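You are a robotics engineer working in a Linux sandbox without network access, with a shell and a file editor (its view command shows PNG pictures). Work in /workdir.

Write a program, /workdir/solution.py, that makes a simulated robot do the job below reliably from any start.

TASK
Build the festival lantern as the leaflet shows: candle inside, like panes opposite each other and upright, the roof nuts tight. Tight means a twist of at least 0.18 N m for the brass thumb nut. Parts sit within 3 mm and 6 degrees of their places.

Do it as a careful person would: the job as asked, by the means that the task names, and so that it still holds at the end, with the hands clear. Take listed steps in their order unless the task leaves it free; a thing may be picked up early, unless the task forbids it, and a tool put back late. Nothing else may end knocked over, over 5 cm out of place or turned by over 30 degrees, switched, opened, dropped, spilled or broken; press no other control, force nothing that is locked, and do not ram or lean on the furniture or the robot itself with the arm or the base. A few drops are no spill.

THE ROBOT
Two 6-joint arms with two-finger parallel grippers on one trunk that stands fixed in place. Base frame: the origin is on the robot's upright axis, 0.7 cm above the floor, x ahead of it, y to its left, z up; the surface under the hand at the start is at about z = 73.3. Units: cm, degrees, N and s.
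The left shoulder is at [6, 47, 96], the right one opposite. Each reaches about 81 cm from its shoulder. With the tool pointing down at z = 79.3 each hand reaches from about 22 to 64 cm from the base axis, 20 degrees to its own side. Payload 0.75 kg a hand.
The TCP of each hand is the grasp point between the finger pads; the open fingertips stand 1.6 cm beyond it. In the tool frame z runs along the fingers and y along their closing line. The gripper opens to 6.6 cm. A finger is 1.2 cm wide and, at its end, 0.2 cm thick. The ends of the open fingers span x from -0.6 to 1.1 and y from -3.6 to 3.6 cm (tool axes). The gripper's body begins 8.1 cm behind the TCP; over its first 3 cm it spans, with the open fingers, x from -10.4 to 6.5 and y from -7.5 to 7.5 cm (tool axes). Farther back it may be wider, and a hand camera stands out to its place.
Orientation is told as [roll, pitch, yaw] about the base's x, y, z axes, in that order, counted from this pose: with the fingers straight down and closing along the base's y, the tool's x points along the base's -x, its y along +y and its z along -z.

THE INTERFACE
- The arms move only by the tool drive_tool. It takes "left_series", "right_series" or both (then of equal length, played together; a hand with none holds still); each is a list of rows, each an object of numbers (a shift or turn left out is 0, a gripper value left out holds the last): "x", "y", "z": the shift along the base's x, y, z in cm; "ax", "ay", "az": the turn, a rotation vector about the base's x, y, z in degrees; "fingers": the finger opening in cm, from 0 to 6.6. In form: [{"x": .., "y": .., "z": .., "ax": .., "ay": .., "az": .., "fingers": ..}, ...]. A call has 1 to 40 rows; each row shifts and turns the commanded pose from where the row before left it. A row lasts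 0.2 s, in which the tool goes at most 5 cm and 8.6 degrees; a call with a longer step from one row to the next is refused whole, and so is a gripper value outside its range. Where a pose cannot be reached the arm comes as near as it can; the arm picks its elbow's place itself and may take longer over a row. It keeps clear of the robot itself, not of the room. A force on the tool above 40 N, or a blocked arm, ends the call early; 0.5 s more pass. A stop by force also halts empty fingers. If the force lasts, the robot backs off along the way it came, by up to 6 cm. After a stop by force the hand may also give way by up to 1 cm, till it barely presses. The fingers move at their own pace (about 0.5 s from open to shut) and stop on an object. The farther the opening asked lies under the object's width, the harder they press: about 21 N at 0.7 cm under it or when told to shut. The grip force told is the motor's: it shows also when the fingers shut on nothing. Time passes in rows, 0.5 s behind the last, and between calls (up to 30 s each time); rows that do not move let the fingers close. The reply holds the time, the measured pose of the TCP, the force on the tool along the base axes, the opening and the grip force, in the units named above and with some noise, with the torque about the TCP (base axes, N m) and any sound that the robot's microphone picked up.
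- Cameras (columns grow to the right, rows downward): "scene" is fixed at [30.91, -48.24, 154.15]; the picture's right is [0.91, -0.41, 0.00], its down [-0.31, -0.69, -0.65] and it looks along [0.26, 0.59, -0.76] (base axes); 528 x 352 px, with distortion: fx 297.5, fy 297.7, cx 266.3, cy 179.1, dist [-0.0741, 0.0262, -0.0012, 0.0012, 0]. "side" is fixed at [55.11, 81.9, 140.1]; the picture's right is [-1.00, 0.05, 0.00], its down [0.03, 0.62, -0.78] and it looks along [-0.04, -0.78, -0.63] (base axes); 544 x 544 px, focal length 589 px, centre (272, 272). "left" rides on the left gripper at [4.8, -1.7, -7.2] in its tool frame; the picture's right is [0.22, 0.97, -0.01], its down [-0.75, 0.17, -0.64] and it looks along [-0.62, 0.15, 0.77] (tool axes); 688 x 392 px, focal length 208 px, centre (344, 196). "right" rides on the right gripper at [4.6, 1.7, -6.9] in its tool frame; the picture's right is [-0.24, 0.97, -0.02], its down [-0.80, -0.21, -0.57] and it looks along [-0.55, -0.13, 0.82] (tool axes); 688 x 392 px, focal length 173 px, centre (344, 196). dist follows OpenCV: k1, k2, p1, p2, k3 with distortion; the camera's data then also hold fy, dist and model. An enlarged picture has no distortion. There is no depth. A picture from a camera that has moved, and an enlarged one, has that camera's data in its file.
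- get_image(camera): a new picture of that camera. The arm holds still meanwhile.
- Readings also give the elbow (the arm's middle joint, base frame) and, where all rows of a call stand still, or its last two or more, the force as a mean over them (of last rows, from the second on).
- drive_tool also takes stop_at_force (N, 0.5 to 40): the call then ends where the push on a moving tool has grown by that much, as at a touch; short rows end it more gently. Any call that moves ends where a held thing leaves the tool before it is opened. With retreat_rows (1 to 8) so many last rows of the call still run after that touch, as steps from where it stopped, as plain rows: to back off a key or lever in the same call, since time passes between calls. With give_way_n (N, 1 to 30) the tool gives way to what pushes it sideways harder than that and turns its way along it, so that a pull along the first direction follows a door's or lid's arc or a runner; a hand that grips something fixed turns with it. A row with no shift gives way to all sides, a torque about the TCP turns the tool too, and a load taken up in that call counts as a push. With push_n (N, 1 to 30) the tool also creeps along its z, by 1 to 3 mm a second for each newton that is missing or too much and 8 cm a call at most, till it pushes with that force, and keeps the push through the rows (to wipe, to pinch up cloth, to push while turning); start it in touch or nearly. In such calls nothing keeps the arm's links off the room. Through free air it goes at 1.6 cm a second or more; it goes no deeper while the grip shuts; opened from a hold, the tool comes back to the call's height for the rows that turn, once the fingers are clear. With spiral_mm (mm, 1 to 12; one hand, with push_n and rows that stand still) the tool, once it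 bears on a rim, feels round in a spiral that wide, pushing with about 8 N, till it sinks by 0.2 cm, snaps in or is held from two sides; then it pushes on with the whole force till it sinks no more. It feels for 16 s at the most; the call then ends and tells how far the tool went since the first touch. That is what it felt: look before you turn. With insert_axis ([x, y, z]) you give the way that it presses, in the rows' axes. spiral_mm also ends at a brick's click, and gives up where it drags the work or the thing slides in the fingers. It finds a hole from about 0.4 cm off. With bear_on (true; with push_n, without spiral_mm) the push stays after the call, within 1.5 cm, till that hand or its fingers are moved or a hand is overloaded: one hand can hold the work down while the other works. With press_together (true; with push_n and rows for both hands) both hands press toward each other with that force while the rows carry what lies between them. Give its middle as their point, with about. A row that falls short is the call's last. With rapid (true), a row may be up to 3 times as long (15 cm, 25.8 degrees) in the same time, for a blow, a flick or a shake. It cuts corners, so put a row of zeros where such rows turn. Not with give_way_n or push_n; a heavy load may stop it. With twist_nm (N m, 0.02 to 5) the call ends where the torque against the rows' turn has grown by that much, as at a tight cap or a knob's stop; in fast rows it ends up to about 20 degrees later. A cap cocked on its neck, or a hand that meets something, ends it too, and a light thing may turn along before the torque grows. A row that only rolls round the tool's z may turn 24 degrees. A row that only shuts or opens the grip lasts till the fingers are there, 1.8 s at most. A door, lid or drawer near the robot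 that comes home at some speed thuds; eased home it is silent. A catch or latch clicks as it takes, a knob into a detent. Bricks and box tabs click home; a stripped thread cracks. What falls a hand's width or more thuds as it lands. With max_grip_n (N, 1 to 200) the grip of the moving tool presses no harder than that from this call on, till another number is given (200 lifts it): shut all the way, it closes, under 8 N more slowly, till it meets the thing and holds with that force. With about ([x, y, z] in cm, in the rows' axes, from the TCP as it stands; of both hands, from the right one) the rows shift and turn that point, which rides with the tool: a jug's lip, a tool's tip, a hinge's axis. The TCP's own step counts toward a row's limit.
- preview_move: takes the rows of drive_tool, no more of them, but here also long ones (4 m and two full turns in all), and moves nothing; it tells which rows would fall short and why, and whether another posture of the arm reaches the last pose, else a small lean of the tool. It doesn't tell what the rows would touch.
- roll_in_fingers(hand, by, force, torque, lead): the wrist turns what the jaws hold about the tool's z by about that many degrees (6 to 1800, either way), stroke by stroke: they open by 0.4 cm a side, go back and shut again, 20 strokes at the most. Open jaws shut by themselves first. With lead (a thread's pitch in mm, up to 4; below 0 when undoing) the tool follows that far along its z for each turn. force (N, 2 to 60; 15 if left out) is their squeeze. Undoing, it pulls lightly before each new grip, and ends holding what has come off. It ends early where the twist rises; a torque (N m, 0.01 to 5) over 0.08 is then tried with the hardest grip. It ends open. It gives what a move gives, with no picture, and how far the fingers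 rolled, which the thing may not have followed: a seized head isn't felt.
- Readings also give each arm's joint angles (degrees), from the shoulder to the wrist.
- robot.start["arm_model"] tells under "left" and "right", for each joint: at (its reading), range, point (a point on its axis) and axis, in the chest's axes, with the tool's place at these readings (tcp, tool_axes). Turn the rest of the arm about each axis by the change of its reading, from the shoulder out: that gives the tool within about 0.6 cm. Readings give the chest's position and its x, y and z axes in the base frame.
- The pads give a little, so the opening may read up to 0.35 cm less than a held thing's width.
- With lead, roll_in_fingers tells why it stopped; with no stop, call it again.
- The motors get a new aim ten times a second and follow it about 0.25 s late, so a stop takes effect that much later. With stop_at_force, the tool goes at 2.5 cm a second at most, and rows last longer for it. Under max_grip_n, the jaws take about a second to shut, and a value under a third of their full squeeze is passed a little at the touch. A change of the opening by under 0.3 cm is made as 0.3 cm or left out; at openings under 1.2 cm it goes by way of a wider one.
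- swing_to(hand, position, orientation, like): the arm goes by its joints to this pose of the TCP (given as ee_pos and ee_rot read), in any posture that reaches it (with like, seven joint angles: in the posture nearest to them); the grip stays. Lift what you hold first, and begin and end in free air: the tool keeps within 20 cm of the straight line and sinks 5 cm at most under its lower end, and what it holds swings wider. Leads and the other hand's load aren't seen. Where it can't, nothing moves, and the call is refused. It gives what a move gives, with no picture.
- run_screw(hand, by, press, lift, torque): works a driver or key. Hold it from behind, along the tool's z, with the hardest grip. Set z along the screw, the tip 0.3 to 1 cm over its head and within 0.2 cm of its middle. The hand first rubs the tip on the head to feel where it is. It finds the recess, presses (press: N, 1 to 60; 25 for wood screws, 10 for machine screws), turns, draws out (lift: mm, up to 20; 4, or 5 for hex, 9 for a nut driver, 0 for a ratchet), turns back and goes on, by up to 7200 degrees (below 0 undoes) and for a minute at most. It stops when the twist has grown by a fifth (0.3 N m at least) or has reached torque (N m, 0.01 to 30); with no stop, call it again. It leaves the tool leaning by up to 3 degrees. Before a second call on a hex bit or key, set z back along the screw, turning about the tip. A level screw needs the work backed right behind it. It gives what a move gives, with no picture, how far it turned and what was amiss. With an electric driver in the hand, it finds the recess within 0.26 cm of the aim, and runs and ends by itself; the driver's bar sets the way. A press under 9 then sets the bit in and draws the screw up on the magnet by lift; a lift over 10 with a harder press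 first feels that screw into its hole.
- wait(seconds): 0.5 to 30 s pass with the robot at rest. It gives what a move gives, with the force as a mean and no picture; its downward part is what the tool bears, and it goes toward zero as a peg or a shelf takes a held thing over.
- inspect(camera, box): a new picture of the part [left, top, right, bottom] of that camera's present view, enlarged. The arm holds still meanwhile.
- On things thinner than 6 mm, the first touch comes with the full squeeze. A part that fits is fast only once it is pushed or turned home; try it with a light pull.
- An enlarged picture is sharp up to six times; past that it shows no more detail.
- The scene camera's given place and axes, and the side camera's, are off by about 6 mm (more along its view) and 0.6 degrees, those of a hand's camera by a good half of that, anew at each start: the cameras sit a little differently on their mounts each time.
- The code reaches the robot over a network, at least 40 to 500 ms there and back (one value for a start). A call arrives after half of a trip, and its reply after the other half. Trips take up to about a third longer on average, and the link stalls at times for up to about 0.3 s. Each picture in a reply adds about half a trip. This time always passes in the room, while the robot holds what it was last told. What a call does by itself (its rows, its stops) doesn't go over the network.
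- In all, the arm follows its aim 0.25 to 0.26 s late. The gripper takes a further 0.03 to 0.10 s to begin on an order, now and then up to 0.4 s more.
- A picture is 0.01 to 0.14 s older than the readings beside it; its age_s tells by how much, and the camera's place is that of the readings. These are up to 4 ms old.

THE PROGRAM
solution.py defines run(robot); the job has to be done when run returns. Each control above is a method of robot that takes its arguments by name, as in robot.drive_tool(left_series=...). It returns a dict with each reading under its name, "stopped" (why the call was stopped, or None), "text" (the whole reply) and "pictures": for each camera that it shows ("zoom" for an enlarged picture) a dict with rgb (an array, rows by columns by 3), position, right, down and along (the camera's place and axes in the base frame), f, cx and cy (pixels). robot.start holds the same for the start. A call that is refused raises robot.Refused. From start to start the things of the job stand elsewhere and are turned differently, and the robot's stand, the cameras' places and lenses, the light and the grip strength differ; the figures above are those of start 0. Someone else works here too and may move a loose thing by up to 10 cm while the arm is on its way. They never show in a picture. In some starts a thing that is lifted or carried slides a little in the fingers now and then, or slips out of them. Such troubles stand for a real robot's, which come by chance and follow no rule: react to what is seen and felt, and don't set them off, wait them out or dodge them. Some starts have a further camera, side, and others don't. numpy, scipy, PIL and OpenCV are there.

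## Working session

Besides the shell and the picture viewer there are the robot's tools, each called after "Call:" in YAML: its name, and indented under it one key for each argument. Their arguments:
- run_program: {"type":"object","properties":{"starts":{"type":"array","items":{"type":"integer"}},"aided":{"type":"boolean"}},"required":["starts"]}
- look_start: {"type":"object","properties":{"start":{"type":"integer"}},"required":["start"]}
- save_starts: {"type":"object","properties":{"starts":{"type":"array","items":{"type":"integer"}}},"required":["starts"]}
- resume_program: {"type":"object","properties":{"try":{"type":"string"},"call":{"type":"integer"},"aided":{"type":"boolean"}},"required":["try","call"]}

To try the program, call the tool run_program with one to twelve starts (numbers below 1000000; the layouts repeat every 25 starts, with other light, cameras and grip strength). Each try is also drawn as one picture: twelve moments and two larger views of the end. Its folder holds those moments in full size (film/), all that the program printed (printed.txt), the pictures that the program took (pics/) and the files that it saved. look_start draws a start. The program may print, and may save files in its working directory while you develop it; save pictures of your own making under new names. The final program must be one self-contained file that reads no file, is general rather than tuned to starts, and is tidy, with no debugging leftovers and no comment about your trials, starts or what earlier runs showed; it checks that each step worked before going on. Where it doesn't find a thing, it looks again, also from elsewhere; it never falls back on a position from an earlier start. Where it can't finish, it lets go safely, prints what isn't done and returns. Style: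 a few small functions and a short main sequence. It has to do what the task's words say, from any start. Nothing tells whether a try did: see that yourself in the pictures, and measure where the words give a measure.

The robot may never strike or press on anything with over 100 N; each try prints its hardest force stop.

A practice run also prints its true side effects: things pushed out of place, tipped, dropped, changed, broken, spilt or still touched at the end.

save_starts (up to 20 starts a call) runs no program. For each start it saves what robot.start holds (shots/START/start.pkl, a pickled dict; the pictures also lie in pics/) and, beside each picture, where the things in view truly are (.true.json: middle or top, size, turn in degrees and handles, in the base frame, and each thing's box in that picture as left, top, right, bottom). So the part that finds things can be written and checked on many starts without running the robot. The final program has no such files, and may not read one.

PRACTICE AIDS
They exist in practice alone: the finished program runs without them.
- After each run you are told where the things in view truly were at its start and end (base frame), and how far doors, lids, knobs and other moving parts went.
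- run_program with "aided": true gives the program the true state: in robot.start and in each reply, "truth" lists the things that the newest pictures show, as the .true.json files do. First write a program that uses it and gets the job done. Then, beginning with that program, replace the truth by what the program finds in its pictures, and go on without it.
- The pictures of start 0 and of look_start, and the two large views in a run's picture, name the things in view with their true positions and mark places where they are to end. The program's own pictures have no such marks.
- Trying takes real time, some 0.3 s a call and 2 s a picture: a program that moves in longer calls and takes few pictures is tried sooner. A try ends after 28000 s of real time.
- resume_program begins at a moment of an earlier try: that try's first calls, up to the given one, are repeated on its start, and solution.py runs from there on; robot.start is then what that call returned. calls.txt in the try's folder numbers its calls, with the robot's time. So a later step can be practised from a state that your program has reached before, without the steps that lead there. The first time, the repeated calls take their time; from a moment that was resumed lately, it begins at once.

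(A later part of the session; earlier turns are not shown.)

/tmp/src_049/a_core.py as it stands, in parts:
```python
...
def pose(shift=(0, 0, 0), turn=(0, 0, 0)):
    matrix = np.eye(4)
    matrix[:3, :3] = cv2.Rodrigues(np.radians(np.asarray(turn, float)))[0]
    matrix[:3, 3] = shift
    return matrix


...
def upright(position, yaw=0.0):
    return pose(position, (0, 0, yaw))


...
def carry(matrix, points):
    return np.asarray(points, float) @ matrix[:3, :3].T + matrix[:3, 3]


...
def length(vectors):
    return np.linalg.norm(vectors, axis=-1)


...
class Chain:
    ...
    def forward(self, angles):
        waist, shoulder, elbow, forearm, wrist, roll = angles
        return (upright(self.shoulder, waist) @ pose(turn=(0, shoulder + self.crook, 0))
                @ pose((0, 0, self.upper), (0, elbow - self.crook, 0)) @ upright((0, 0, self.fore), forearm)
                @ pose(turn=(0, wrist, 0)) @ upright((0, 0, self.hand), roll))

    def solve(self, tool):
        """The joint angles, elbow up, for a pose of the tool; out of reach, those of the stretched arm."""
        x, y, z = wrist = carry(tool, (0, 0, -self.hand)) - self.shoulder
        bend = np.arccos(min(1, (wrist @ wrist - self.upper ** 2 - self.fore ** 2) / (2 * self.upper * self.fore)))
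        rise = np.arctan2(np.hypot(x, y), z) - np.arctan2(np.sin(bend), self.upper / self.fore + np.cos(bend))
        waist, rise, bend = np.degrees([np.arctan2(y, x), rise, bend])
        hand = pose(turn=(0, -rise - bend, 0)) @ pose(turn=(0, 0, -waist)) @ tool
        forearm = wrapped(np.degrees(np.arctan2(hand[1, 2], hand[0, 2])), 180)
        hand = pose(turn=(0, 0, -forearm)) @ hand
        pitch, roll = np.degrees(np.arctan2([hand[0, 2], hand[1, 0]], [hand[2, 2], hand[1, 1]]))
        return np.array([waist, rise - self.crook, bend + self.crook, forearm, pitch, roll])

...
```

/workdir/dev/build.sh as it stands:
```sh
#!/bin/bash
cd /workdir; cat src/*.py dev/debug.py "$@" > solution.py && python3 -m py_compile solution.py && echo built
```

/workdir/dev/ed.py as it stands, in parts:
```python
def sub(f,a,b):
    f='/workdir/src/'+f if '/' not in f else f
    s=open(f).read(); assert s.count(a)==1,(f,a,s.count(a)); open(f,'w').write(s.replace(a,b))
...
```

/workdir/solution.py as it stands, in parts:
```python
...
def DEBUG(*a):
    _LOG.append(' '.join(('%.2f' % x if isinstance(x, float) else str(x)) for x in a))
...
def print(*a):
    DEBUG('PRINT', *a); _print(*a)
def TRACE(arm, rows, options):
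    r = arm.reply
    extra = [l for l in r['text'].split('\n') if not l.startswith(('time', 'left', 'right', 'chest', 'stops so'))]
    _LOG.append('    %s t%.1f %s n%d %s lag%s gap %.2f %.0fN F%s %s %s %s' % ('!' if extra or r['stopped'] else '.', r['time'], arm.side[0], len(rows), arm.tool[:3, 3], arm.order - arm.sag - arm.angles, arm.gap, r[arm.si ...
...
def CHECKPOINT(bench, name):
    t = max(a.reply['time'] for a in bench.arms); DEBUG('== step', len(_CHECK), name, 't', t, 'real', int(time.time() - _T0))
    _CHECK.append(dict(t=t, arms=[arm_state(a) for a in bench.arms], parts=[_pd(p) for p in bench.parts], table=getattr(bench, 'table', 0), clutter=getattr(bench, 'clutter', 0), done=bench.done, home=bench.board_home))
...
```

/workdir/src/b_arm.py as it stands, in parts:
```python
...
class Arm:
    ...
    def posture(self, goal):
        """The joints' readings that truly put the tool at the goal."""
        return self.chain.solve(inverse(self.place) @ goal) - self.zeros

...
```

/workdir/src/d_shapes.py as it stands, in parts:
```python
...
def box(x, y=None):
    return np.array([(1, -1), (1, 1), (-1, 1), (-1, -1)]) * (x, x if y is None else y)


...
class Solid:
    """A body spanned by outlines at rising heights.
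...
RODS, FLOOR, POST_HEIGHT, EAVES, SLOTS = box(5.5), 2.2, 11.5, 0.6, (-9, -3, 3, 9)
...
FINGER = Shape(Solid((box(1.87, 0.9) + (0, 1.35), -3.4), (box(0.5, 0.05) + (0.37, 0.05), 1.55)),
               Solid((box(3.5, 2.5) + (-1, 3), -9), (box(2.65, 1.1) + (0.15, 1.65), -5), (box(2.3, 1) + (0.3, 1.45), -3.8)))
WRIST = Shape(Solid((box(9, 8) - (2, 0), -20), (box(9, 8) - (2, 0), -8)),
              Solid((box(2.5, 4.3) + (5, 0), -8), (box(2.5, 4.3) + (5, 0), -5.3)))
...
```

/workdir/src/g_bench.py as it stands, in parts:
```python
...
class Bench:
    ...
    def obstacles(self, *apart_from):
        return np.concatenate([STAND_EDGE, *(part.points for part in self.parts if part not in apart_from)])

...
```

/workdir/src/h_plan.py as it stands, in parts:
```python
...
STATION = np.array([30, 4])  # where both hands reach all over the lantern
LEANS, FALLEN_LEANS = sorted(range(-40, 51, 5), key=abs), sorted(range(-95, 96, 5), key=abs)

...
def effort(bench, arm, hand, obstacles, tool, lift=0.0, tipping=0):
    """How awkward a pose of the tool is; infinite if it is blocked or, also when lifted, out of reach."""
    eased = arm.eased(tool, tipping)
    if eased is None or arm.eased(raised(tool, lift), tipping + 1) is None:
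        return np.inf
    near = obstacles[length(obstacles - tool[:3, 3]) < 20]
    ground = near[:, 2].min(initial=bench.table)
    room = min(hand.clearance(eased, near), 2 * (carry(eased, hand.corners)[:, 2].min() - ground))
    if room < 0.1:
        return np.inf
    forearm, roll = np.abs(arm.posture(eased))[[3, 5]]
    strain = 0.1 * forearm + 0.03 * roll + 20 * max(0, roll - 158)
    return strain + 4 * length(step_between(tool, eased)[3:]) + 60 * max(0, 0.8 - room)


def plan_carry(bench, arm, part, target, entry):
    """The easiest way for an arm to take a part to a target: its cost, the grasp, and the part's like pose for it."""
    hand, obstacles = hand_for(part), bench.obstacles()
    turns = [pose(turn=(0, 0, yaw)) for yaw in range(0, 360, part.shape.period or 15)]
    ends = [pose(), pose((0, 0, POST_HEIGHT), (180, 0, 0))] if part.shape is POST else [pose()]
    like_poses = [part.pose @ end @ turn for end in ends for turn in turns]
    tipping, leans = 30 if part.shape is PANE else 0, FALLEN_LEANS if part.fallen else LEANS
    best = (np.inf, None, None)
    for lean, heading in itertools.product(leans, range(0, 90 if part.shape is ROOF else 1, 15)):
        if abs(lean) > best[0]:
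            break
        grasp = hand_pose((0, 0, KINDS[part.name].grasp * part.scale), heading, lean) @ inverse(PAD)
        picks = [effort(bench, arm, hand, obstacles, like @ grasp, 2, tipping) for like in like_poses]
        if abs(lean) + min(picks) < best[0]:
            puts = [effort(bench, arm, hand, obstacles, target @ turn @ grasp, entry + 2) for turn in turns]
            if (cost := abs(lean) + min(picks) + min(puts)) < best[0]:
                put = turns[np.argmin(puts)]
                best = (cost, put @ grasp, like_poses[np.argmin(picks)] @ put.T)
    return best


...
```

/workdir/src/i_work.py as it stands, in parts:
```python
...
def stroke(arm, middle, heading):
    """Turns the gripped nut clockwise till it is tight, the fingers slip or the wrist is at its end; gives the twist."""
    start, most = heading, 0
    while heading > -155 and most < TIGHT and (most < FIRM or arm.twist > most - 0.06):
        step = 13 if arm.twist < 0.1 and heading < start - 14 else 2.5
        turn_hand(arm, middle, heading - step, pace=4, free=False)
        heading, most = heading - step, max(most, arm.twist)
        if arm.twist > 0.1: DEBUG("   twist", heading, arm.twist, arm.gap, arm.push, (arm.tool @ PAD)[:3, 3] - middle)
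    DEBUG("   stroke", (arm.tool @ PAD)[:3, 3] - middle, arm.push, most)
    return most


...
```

```bash
cd /workdir && cat src/e_fit.py src/f_find.py
```

```text
# ---------------------------------------------------------------- fitting shapes to pictures

@dataclass(eq=False)
class Part:
    """A thing of the job; its pose is that of the middle of its foot."""

    name: str
    shape: Shape
    pose: np.ndarray
    scale: float = 1.0
    pivot: np.ndarray = field(default_factory=pose)
    origin: np.ndarray = None

    @property
    def placed(self):
        return self.pose * [self.scale, self.scale, self.scale, 1]

    def changed(self, step):
        """Shifted, turned and grown by the seven numbers of the step, which count in the pivot's axes."""
        change = self.pivot @ pose(step[:3], step[3:6]) @ inverse(self.pivot)
        return replace(self, pose=self.pose @ change, scale=self.scale + step[6])

    @property
    def corners(self):
        return carry(self.placed, self.shape.corners)

    @property
    def points(self):
        return carry(self.placed, self.shape.edges[::2, 0])

    @property
    def spot(self):
        return self.pose[:2, 3]

    @property
    def fallen(self):
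        return self.pose[2, 2] < 0.5

    def excludes(self, other):
        """Whether this part leaves the other no room; the board may lie under any part, only its rails take room."""
        foot = (*other.spot, self.pose[2, 3] + (2.5 if self.shape is BOARD else 0.3))
        return other.shape is not BOARD and self.shape.clearance(self.placed, [foot]) < 1.1


def finger_poses(gap):
    return [np.diag([1, side, 1, 1]) @ pose((0, gap / 2, 0)) for side in (1, -1)]


def behind_fingers(view, points):
    return np.any([FINGER.hides(view.tool @ finger, view.camera[:3, 3], points, 0.1)
                   for finger in finger_poses(view.gap)], axis=0)


class Outline:
    """The edges of a part that one view can show, and how they move in its picture with a step of the part."""

    def __init__(self, part, view, others, most):
        eye, chance = view.camera[:3, 3], np.random.default_rng(0)
        point, direction, first, second = part.shape.edges.transpose(1, 0, 2)
        sight = unit(carry(inverse(part.placed), eye) - point)
        facing = np.sort([(first * sight).sum(1), (second * sight).sum(1)], axis=0)
        seen = (facing[1] > 0) & ((facing[0] < 0) | ((first * second).sum(1) < 0.75))
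        world = carry(part.placed, point)
        seen &= view.shows(view.project(world)) & (length(np.cross(sight, direction)) > chance.random(len(seen)))
        seen[seen] = ~behind_fingers(view, world[seen])
        for other in [part, *others]:
            seen[seen] = ~other.shape.hides(other.placed, eye, world[seen])
        chosen = chance.permutation(np.flatnonzero(seen))[:most]
        self.view, self.pixel = view, length(world[chosen] - eye) / view.focal
        self.pixels, self.slopes = slopes(lambda step: view.project(carry(part.changed(step).placed, point[chosen])),
                                          np.zeros(7))
        ahead = view.project(carry(part.placed, (point + 0.01 * direction)[chosen]))
        self.normals = unit(ahead - self.pixels)[:, ::-1] * (1, -1)

    def match(self, steps, tolerance):
        """After each step, for each edge: the way to the picture's nearest like edge, its slopes, and how it fits."""
        pixels = self.pixels[:, None] + (self.slopes @ steps.T).transpose(0, 2, 1)
        normals = np.broadcast_to(self.normals[:, None], pixels.shape)
        tree, marked = self.view.edges
        apart, nearest = tree.query(self.view.keyed(pixels, normals), eps=0.3)
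        width = np.maximum(tolerance / self.pixel, 0.7)[:, None]
        across = ((tree.data[nearest, :2] - pixels) * normals).sum(2) / width
        loose = apart / (2 * width + self.view.focal / 250)
        rates = np.einsum("nk,nkj->nj", self.normals, self.slopes) / width
        return across, rates, marked[nearest] / (1 + across ** 2 + loose ** 4)


def polish(outlines, steps, centre, spread, tolerances):
    """Lets the steps lay the outlines on the pictures' edges; gives the best one and the share of edges it meets."""
    for tolerance in tolerances:
        across, rates, fits = map(np.concatenate, zip(*(outline.match(steps, tolerance) for outline in outlines)))
        best = np.argsort(-fits.sum(0))[:1 + len(steps) // 2]
        weighted = (0.3 * fits.T[best, None]) ** 2 * rates.T
        pull = weighted @ across.T[best, :, None] + ((centre - steps[best]) / spread ** 2)[..., None]
        steps = steps[best] + np.linalg.solve(weighted @ rates + np.diag(spread ** -2), pull)[..., 0]
    return steps[0], fits[:, best[0]].sum() / (len(fits) + 5)


def fit(part, views, spread, others=(), tries=300):
    """The part as the views show it, within about `spread` of its present pose, and the share of its edges seen."""
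    spread, centre = np.maximum(spread, 1e-4), np.zeros(7)
    others = [other for other in others if other is not part]
    for most, count, reach, tolerances in [(300, tries, 1, (0.3, 0.25, 0.2, 0.15, 0.1, 0.07, 0.05, 0.05)),
                                           (600, tries // 8, 0.4, (0.15, 0.1, 0.07, 0.05, 0.05)),
                                           (2000, 1, 0, (0.06, 0.04, 0.03, 0.03, 0.05))]:
        outlines = [Outline(part, view, others, most // len(views)) for view in views]
        steps = np.random.default_rng(0).uniform(-reach, reach, (count, 7)) * spread
        step, agreement = polish(outlines, steps * np.tanh(np.arange(count) / 5)[:, None], centre, spread, tolerances)
        part, centre = part.changed(step), centre - step
    return part, agreement


# ---------------------------------------------------------------- finding parts

CELL, MAP_CORNER, MAP_CELLS = 0.25, np.array([18, -64]), (256, 512)


def spectrum_of_strokes(points, directions, weights):
    """Draws short strokes on a map of the table, as doubled angles, and gives the map's Fourier transform."""
    drawing = np.zeros(MAP_CELLS, np.complex64)
    cells = np.round(points / CELL).astype(int) % MAP_CELLS
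    np.add.at(drawing, tuple(cells.T), weights * (unit(directions) @ [1, 1j]) ** 2)
    return fft.fft2(drawing)


def level_edges(views, z):
    """The edges of all views laid on the level z, where those that truly lie at that level add up."""
    strokes = []
    for view in views:
        tree, marked = view.edges
        pixels, angle = tree.data[:, :2], np.arctan2(tree.data[:, 3], tree.data[:, 2]) / 2
        points = view.lay(pixels, z)
        directions = view.lay(pixels + np.c_[-np.sin(angle), np.cos(angle)], z) - points
        mapped = np.all((points > MAP_CORNER) & ((points - MAP_CORNER) / CELL < MAP_CELLS), axis=1)
        strokes.append((points - MAP_CORNER, directions, mapped * marked * np.minimum(length(directions), 0.15)))
    return ndimage.fourier_gaussian(spectrum_of_strokes(*map(np.concatenate, zip(*strokes))), 0.7)


def likely_places(part, views, feet, scales, count):
    """The poses, with the foot at one of the given heights, in which the part's rim meets the most edges."""
    shape = part.shape
    rim = shape.edges[np.isclose(shape.edges[:, 0, 2], shape.rim)]
    guesses, best, chosen = [], np.zeros(MAP_CELLS), np.zeros(MAP_CELLS, int)
    for foot, scale in itertools.product(feet, scales):
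        edges = level_edges(views, foot + shape.rim * scale)
        for yaw in yaw_of(part.pose) - shape.period / 2 + np.arange(0, shape.period or 1, 3):
            points, directions = carry(pose(turn=(0, 0, yaw)), rim[:, :2])[..., :2].transpose(1, 0, 2)
            score = fft.ifft2(edges * spectrum_of_strokes(points * scale, directions, 1).conj()).real
            chosen[score > best], best = len(guesses), np.maximum(best, score)
            guesses.append((foot, scale, yaw))
    peaks = np.argwhere(best == ndimage.maximum_filter(best, 13))
    for cell in peaks[np.argsort(-best[tuple(peaks.T)])[:count]]:
        foot, scale, yaw = guesses[chosen[tuple(cell)]]
        yield replace(part, pose=upright((*(MAP_CORNER + cell * CELL), foot), yaw), scale=scale,
                      pivot=pose((0, 0, shape.rim)))


def best_views(part, views, count=8):
    """The views that show the most of a part from nearest."""
    def worth(view):
        corners = part.corners[::max(1, len(part.corners) // 20)]
        seen = view.shows(view.project(corners)) & ~behind_fingers(view, corners)
        return seen.mean() / length(corners - view.camera[:3, 3]).mean()
    return sorted(views, key=worth)[-count:]


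def find(part, views, feet, scales, most=1, others=(), slope=0.3, least=0.32):
    """Up to so many parts of this kind, apart from the others, that show at least the given share of their edges."""
    spread = (0.3, 0.3, 0.3, 2 if part.shape is PANE else 0.3, slope, 4, 0.02 * (len(scales) > 1))
    sure, likely = [], []
    for guess in likely_places(part, views, feet, scales, 90):
        if len(sure) < most and not any(other.excludes(guess) for other in [*others, *sure]):
            guess, agreement = fit(guess, best_views(guess, views), spread, others, 40)
            DEBUG("find", part.name, guess.pose[:3, 3], agreement)
            likely.append((agreement, guess))
            sure += [guess] * (agreement > least + 0.08).item()
    for agreement, guess in sorted(likely, key=lambda pair: -pair[0]):
        if agreement > least and not any(other.excludes(guess) for other in sure):
            sure.append(guess)
    return sure[:most]


def is_red(pane, views):
    """Whether the upper margin of a pane is red rather than yellow."""
    margin = carry(pane.placed, [(x, 0, 11.1) for x in range(-4, 5)])
    colours = []
    for view in best_views(pane, views):
        pixels = view.project(margin)
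        column, row = pixels[view.shows(pixels) & ~behind_fingers(view, margin)].round().astype(int).T
        colours += list(view.rgb[row, column] + 1.0)
    red, green, _ = np.transpose(colours)
    DEBUG("colour", np.median(green / red))
    return np.median(green / red) < 0.65
```

```bash
cd /workdir && cp -r src /tmp/src_051 && cat > /tmp/e1.py <<'EOF'
exec(open('/workdir/dev/ed.py').read())
sub('a_core.py','''    def solve(self, tool):''','''    def forearm(self, angles):
        """Points from the elbow to the wrist."""
        upper_arm = upright(self.shoulder, angles[0]) @ pose(turn=(0, angles[1] + self.crook, 0))
        return np.linspace(carry(upper_arm, (0, 0, self.upper)), carry(self.forward(angles), (0, 0, -self.hand)), 12)

    def solve(self, tool):''')
sub('h_plan.py','''    if room < 0.1:
        return np.inf
    forearm, roll = np.abs(arm.posture(eased))[[3, 5]]
    strain = 0.1 * forearm + 0.03 * roll + 20 * max(0, roll - 158)
''','''    posture = arm.posture(eased)
    forearm = arm.chain.forearm(posture)
    tall = obstacles[obstacles[:, 2] > forearm[:, 2].min() - FOREARM_ROOM]
    if room < 0.1 or np.any(length(tall[:, None] - forearm) < FOREARM_ROOM):
        return np.inf
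    strain = 0.1 * abs(posture[3]) + 0.03 * abs(posture[5]) + 20 * max(0, abs(posture[5]) - 158)
''')
sub('h_plan.py','''LEANS, FALLEN_LEANS =''','''FOREARM_ROOM = 4.5
LEANS, FALLEN_LEANS =''')
sub('h_plan.py','''pose((0, 0, POST_HEIGHT), (180, 0, 0))''','''pose((0, 0, POST_HEIGHT * part.scale), (180, 0, 0))''')
EOF
python3 /tmp/e1.py && dev/build.sh && cat dev/load.py | head -30; export OMP_NUM_THREADS=1; (timeout 550 python3 dev/tplan.py 0 1 2 3 4 5 6 7 8 9 10 11 12 > /tmp/tp_a.txt 2>&1 &  timeout 550 python3 dev/tplan.py 13 14 15 16 17 18 19 20 21 22 23 24 > /tmp/tp_b.txt 2>&1; wait); cat /tmp/tp_a.txt /tmp/tp_b.txt
```

```text
built
import sys,pickle,os;sys.path.insert(0,'/workdir/dev')
from tru import truth
import glob
for f in sorted(glob.glob('/workdir/src/*.py')): exec(compile(open(f).read(),f,'exec'))
np.set_printoptions(suppress=True,precision=2,linewidth=200)
DEBUG=print
def TRACE(*a): pass
def load(run):
    D=pickle.load(open(run+'/dump.pkl','rb'));arms={}
    for h,s in D['arms'].items():
        a=arms[h]=Arm.__new__(Arm);a.__dict__.update(s);a.chain=Chain.__new__(Chain);a.chain.__dict__.update(s['chain']);a.load=None
    views=[]
    for d in D['views']:
        v=View.__new__(View);v.__dict__.update(d);v.arm=arms[d['arm']];v.rgb=cv2.imdecode(d['rgb'],1);views.append(v)
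    return arms,views,D
def tile(ims,cols,out='/tmp/s.png',k=1.0):
    ims=[cv2.resize(i,None,fx=k,fy=k,interpolation=cv2.INTER_AREA) for i in ims];ims+= [ims[0]*0]*(-len(ims)%cols)
    cv2.imwrite(out,np.vstack([np.hstack(ims[i:i+cols]) for i in range(0,len(ims),cols)])[...,::-1])
def lab(v,im=None):
    im=v.rgb.copy() if im is None else im;cv2.putText(im,str(v.n),(5,22),0,.8,(0,255,0),2);return im
def draw(v,parts,k=1,edges=False,gain=1.0):
    im=cv2.resize(cv2.convertScaleAbs(v.rgb,alpha=gain),None,fx=k,fy=k,interpolation=cv2.INTER_CUBIC)
    if edges:
        for (x,y),m in zip(v.edges[0].data[:,:2],v.edges[1]): im[min(int((y+.5)*k),im.shape[0]-1),min(int((x+.5)*k),im.shape[1]-1)]=(0,255*m,255)
    for p in parts:
        o=Outline(p,v,[q for q in parts if q is not p],3000)
        if len(o.pixels):
          for (x,y),w in zip(o.pixels,o.match(np.zeros((1,7)),.06)[2][:,0]): cv2.circle(im,(int(((x+.5)*k-.5)*16),int(((y+.5)*k-.5)*16)),16,(0,255,0) if w>.4 else (255,0,255),-1,cv2.LINE_AA,4)
    return lab(v,im)
def tp(t): return upright(np.array(t['centre'])-[0,0,t['size'][2]/2],t['yaw'])
0 drag 12 l lean15 ->[30.  4.] turn -25 nuts1 room 2.6 walls0 stand 2.9 [aside nuR:0/2 [ 31. -26.]] caR:0/2 poL:0/1 poL:10/12 poL:0/1 poL:0/1 reL:0/3 c0 reL:0/3 c0 yeL:0/2 c0 yeL:5/37 c8 roR:20/22 nuR:0/0 nuR:0/0 nuR:10/19 nuR:15/34 7s
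1 drag 12 l lean15 ->[29.9  4.2] turn -43 nuts0 room 1.8 walls0 stand 2.7 caR:0/18 poL:0/1 poL:10/15 poL:0/1 poL:0/3 reL:0/3 c0 reL:0/3 c0 yeL:0/2 c0 yeL:5/38 c7 roR:35/38 nuR:0/0 nuR:0/0 nuR:15/17 nuR:15/18 6s
2 drag 10 l lean5 ->[30.1  4.1] turn -2 nuts1 room 2.1 walls0 stand 3.7 [aside nuR:0/10 [ 31. -26.]] [aside caR:25/31 [ 27. -19.]] caR:0/15 poL:0/0 poL:0/0 poL:0/0 poL:0/1 reL:0/1 c0 reL:0/1 c0 yeL:0/4 c0 yeL:0/4 c0 roR:20/21 nuR:0/1 nuR:0/2 nuR:15/37 nuR:0/7 7s
3 drag 8 l lean5 ->[30.   4.2] turn 15 nuts1 room 1.2 walls0 stand 3.5 [aside nuL:0/17 [31. 27.]] caR:15/39 poL:5/6 poL:0/0 poL:0/1 poL:0/3 reL:0/2 c0 reL:0/3 c0 yeL:0/4 c0 yeL:0/24 c6 roR:25/26 nuR:0/9 nuL:0/9 nuR:15/38 nuR:0/8 7s
4 drag 14 l lean25 ->[29.9  4.3] turn -0 nuts0 room 2.3 walls0 stand 3.5 caR:0/9 poL:0/2 poL:10/13 poL:0/2 poL:0/1 reL:0/2 c0 reL:10/14 c0 yeL:0/1 c0 yeL:20/30 c1 roR:10/11 nuR:0/5 nuR:0/5 nuR:15/36 nuR:15/36 7s
5 drag 20 l lean10 ->[28.6  5.1] turn 32 nuts1 room 2.4 walls0 stand 2.0 [aside nuR:0/0 [ 31. -26.]] caR:0/7 poL:0/0 poL:5/5 poL:0/1 poL:0/0 reL:0/1 c0 reL:0/1 c0 yeL:0/3 c0 yeL:0/4 c0 roR:15/16 nuR:0/0 nuR:0/0 nuR:25/41 nuR:0/3 6s
6 drag 13 l lean5 ->[30.2  5.6] turn -21 nuts1 room 2.7 walls0 stand 2.9 [aside nuR:0/1 [ 31. -26.]] [aside caR:5/5 [ 39. -28.]] caR:0/18 poL:0/1 poL:10/15 poL:0/1 poL:0/1 reL:0/3 c0 reL:0/3 c0 yeL:0/2 c0 yeL:0/3 c0 roR:25/26 nuR:0/0 nuR:0/0 nuR:20/35 nuR:20/36 7s
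7 drag 22 l lean5 ->[30.   5.8] turn 54 nuts1 room 1.9 walls0 stand 2.7 [aside nuR:0/1 [ 31. -26.]] caR:0/1 poL:5/6 poL:0/0 poL:0/0 poL:0/1 reL:0/2 c0 reL:0/2 c0 yeL:0/4 c0 yeL:0/4 c0 roR:15/16 nuR:0/0 nuR:10/19 nuR:25/50 nuR:0/0 6s
8 drag 16 l lean10 ->[30.   6.3] turn -30 nuts1 room 2.5 walls0 stand 2.1 [aside nuL:5/19 [31. 29.]] caR:0/25 poL:0/1 poL:5/10 poL:0/0 poL:0/1 reL:0/4 c0 reL:0/4 c0 yeL:0/2 c0 yeL:0/3 c0 roR:20/21 nuR:0/0 nuR:0/0 nuL:0/0 nuR:25/45 6s
9 drag 15 l lean5 ->[29.   5.6] turn 41 nuts1 room 1.6 walls0 stand 1.2 [aside nuR:0/1 [ 31. -26.]] caR:0/19 poL:5/5 poL:0/1 poL:0/1 poL:0/1 reL:0/2 c0 reL:0/3 c0 yeL:0/4 c0 yeL:0/4 c0 roR:30/31 nuR:0/0 nuR:15/22 nuR:25/44 nuR:0/0 7s
10 drag 13 l lean15 ->[30.  4.] turn -25 nuts1 room 3.2 walls0 stand 2.8 [aside nuL:20/51 [30. 28.]] caR:0/12 poL:0/1 poL:10/15 poL:0/1 poL:0/2 reL:0/3 c0 reL:0/3 c0 yeL:0/2 c0 yeL:0/3 c0 roR:30/32 nuL:0/0 nuR:0/0 nuR:15/26 nuR:15/25 7s
11 drag 55 r lean5 ->[27.4 -1.3] turn -16 nuts0 room 2.0 walls20 stand 1.2 caR:0/22 poL:5/7 poL:25/32 poL:0/2 poL:0/2 reL:5/10 c0 reL:10/19 c1 yeL:0/2 c0 yeL:35/56 c2 roR:10/10 nuR:0/0 nuR:0/0 nuR:0/3 nuR:15/22 6s
12 drag 12 l lean5 ->[30.3  4.7] turn 27 nuts1 room 3.1 walls0 stand 3.8 [aside nuR:0/8 [ 31. -26.]] caR:0/11 poL:0/0 poL:0/3 poL:0/0 poL:0/0 reL:0/2 c0 reL:0/1 c0 yeL:0/4 c0 yeL:10/25 c3 roR:20/21 nuR:0/4 nuR:5/14 nuR:20/49 nuR:0/4 7s
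13 drag 62 l lean5 ->[29.   1.9] turn 45 nuts2 room 1.0 walls0 stand 2.8 [aside nuL:0/16 [31. 26.]] [aside nuR:0/16 [ 31. -26.]] caR:0/16 poL:10/12 poL:0/1 poL:0/1 poL:0/1 reL:0/3 c0 reL:0/3 c0 yeL:0/3 c0 yeL:0/4 c0 roR:30/32 nuR:0/8 nuL:0/8 nuR:5/18 nuR:0/8 8s
14 drag 61 l lean5 ->[30.   6.5] turn 26 nuts1 room 1.0 walls0 stand 2.0 [aside nuR:0/2 [ 31. -26.]] [aside caR:35/41 [ 33. -18.]] caR:0/32 poL:10/11 poL:0/0 poL:0/0 poL:5/10 reL:0/1 c0 reL:0/2 c0 yeL:0/4 c0 yeL:10/57 BOARD [-4.5  1.2] lean5 [-14.  42.  81.  -6.  55.  74.] yeL:0/8 c2 roR:30/31 nuR:0/0 nuR:15/19 nuR:30/48 nuR:0/0 BOARD [ 4.5 -1.2] lean5 [-14.  35.  95.  -6.  48.  75.] 7s
15 drag 27 r lean15 ->[29.6  0.6] turn 17 nuts1 room 3.0 walls5 stand 3.8 [aside nuR:0/6 [ 27. -32.]] caR:0/9 poL:0/1 poL:20/24 poL:0/1 poL:0/1 reL:0/5 c0 reL:0/2 c0 yeL:0/3 c0 yeL:15/24 c0 roR:0/0 nuR:0/1 nuR:0/5 nuR:5/15 nuR:0/6 8s
16 drag 7 l lean5 ->[30.  4.] turn 40 nuts0 room 5.6 walls0 stand 3.1 caR:0/10 poL:10/11 poL:0/0 poL:0/1 poL:10/12 reL:0/2 c0 reL:0/35 c8 yeL:0/4 c0 yeL:0/4 c0 roR:25/28 nuR:0/4 nuR:10/24 nuR:15/36 nuR:0/4 7s
17 drag 13 l lean5 ->[30.   5.2] turn 22 nuts1 room 4.5 walls0 stand 3.8 [aside nuR:0/4 [ 31. -26.]] caR:0/23 poL:0/0 poL:5/10 poL:0/1 poL:20/23 reL:0/2 c0 reL:0/9 c0 yeL:5/11 c1 yeL:0/116 BOARD [-8.6  3.7] lean5 [-21.  54.  61.  -5.  64.  79.] yeL:0/5 c1 roR:5/6 nuR:0/0 nuR:0/0 nuR:25/43 nuR:5/9 BOARD [ 8.6 -3.7] lean5 [-21.  38.  94.  -7.  48.  82.] 7s
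18 drag 4 l lean5 ->[30.   4.2] turn 10 nuts0 room 2.6 walls0 stand 3.2 [aside caR:30/36 [ 31. -26.]] caR:0/10 poL:5/5 poL:0/0 poL:0/0 poL:0/2 reL:0/2 c0 reL:0/2 c0 yeL:0/4 c1 yeL:5/59 BOARD [-4.8  1.7] lean5 [-18.  46.  74.  -5.  59.  73.] yeL:0/5 c1 roR:15/16 nuR:0/6 nuR:10/26 nuR:20/47 nuR:0/6 BOARD [ 4.8 -1.7] lean5 [-18.  37.  90.  -6.  51.  74.] 8s
19 drag 15 l lean5 ->[30.  4.] turn 53 nuts2 room 3.2 walls0 stand 3.3 [aside nuL:0/6 [31. 27.]] [aside nuR:0/6 [ 31. -26.]] caR:0/15 poL:5/6 poL:0/0 poL:0/1 poL:0/2 reL:0/2 c0 reL:0/2 c0 yeL:0/3 c0 yeL:15/28 c2 roR:40/43 nuR:0/0 nuL:0/6 nuR:15/24 nuR:0/6 7s
20 drag 12 r lean15 ->[29.2  4.9] turn -10 nuts0 room 3.2 walls0 stand 1.9 caR:0/0 poL:0/1 poL:5/6 poL:0/1 poL:15/19 reL:0/4 c0 reL:0/4 c0 yeL:0/2 c0 yeL:0/47 BOARD [-3.8  1.5] lean5 [-17.  46.  77.  -6.  57.  91.] yeL:0/3 c1 roR:0/4 nuR:0/0 nuR:0/0 nuR:10/20 nuR:20/42 BOARD [ 3.8 -1.5] lean5 [-17.  40.  90.  -6.  50.  92.] 7s
21 drag 44 l lean5 ->[29.3  5.1] turn -2 nuts1 room 0.8 walls0 stand 2.2 [aside nuR:0/0 [ 31. -26.]] caR:0/1 poL:0/2 poL:0/1 poL:0/1 poL:0/0 reL:0/1 c0 reL:0/2 c0 yeL:0/4 c0 yeL:0/4 c0 roR:25/27 nuR:0/0 nuR:5/9 nuR:20/41 nuR:0/0 8s
22 drag 8 l lean5 ->[29.1  3.8] turn 38 nuts0 room 3.5 walls0 stand 1.9 caR:0/0 poL:10/12 poL:0/1 poL:0/1 poL:0/2 reL:0/2 c0 reL:20/30 c1 yeL:0/3 c0 yeL:0/3 c0 roR:30/31 nuR:0/0 nuR:10/10 nuR:15/17 nuR:0/0 6s
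23 drag 15 l lean5 ->[30.1  5.6] turn 53 nuts1 room 2.6 walls0 stand 2.8 [aside nuL:0/13 [31. 29.]] caR:0/0 poL:5/6 poL:0/0 poL:0/2 poL:0/1 reL:0/2 c0 reL:25/53 c5 yeL:0/3 c0 yeL:0/3 c0 roR:35/38 nuR:0/0 nuL:0/0 nuR:20/41 nuR:0/0 7s
24 drag 12 l lean20 ->[30.  4.] turn 9 nuts1 room 2.7 walls0 stand 3.2 [aside nuR:0/9 [ 31. -26.]] caR:0/10 poL:5/5 poL:0/0 poL:0/1 poL:15/20 reL:0/2 c0 reL:0/2 c0 yeL:0/5 c1 yeL:0/69 BOARD [-5.2  2.6] lean5 [-23.  49.  70.  -6.  60.  87.] yeL:0/4 c1 roR:0/0 nuR:0/4 nuR:5/14 nuR:20/47 nuR:0/4 BOARD [ 5.2 -2.6] lean5 [-23.  40.  89.  -6.  50.  88.] 7s
```

```bash
cd /workdir && cat > dev/final.py <<'EOF'
import glob,re,ast,subprocess,sys
text=''.join(open(f).read() for f in sorted(glob.glob('/workdir/src/*.py')))
lines=[l for l in text.split('\n') if not re.search(r'\b(DEBUG|TRACE|CHECKPOINT)\(',l)]
text='\n'.join(lines)
text=re.sub(r'def tilt_of\(matrix\):\n.*\n\n\n','',text)
out=sys.argv[1] if len(sys.argv)>1 else '/workdir/solution.py'
open(out,'w').write(text);ast.parse(text)
for i,l in enumerate(text.split('\n')):
    if len(l)>120: print('long',i+1,len(l),l[:80])
names=re.findall(r'(?:def|class) (\w+)',text)+re.findall(r'\b([A-Z][A-Z_]{2,})\b',text)
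for n in sorted(set(names)):
    if len(re.findall(r'\b'+n+r'\b',text))<2: print('unused',n)
print(len(text.split('\n')),'lines')
EOF
python3 dev/final.py /tmp/final.py; python3 -m pyflakes /tmp/final.py 2>&1 | head; dev/build.sh
```

```text
long 523 124                Solid((box(3.5, 2.5) + (-1, 3), -9), (box(2.65, 1.1) + (0.15, 1.6
long 1318 121     """Turns the gripped nut clockwise till it is tight, the fingers slip or the
unused INTER_CUBIC
unused run
1403 lines
python3.13: No module named pyflakes
built
```

```bash
cd /workdir && cat > /tmp/e2.py <<'EOF'
exec(open('/workdir/dev/ed.py').read())
sub('d_shapes.py','''               Solid((box(3.5, 2.5) + (-1, 3), -9), (box(2.65, 1.1) + (0.15, 1.65), -5), (box(2.3, 1) + (0.3, 1.45), -3.8)))''','''               Solid((box(3.5, 2.5) + (-1, 3), -9), (box(2.65, 1.1) + (0.15, 1.65), -5),
                     (box(2.3, 1) + (0.3, 1.45), -3.8)))''')
sub('i_work.py','''Turns the gripped nut clockwise till it is tight, the fingers slip or the wrist is at its end; gives the twist.''','''Turns the nut clockwise till it is tight, the fingers slip or the wrist is at its end; gives the twist.''')
EOF
python3 /tmp/e2.py; python3 dev/final.py /tmp/final.py; dev/build.sh; rm -rf /tmp/src_052; cp -r src /tmp/src_052; df -h /workdir | tail -1
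```

```text
unused INTER_CUBIC
unused run
1404 lines
built
/dev/vda        252G   13G   69G  16% /
```

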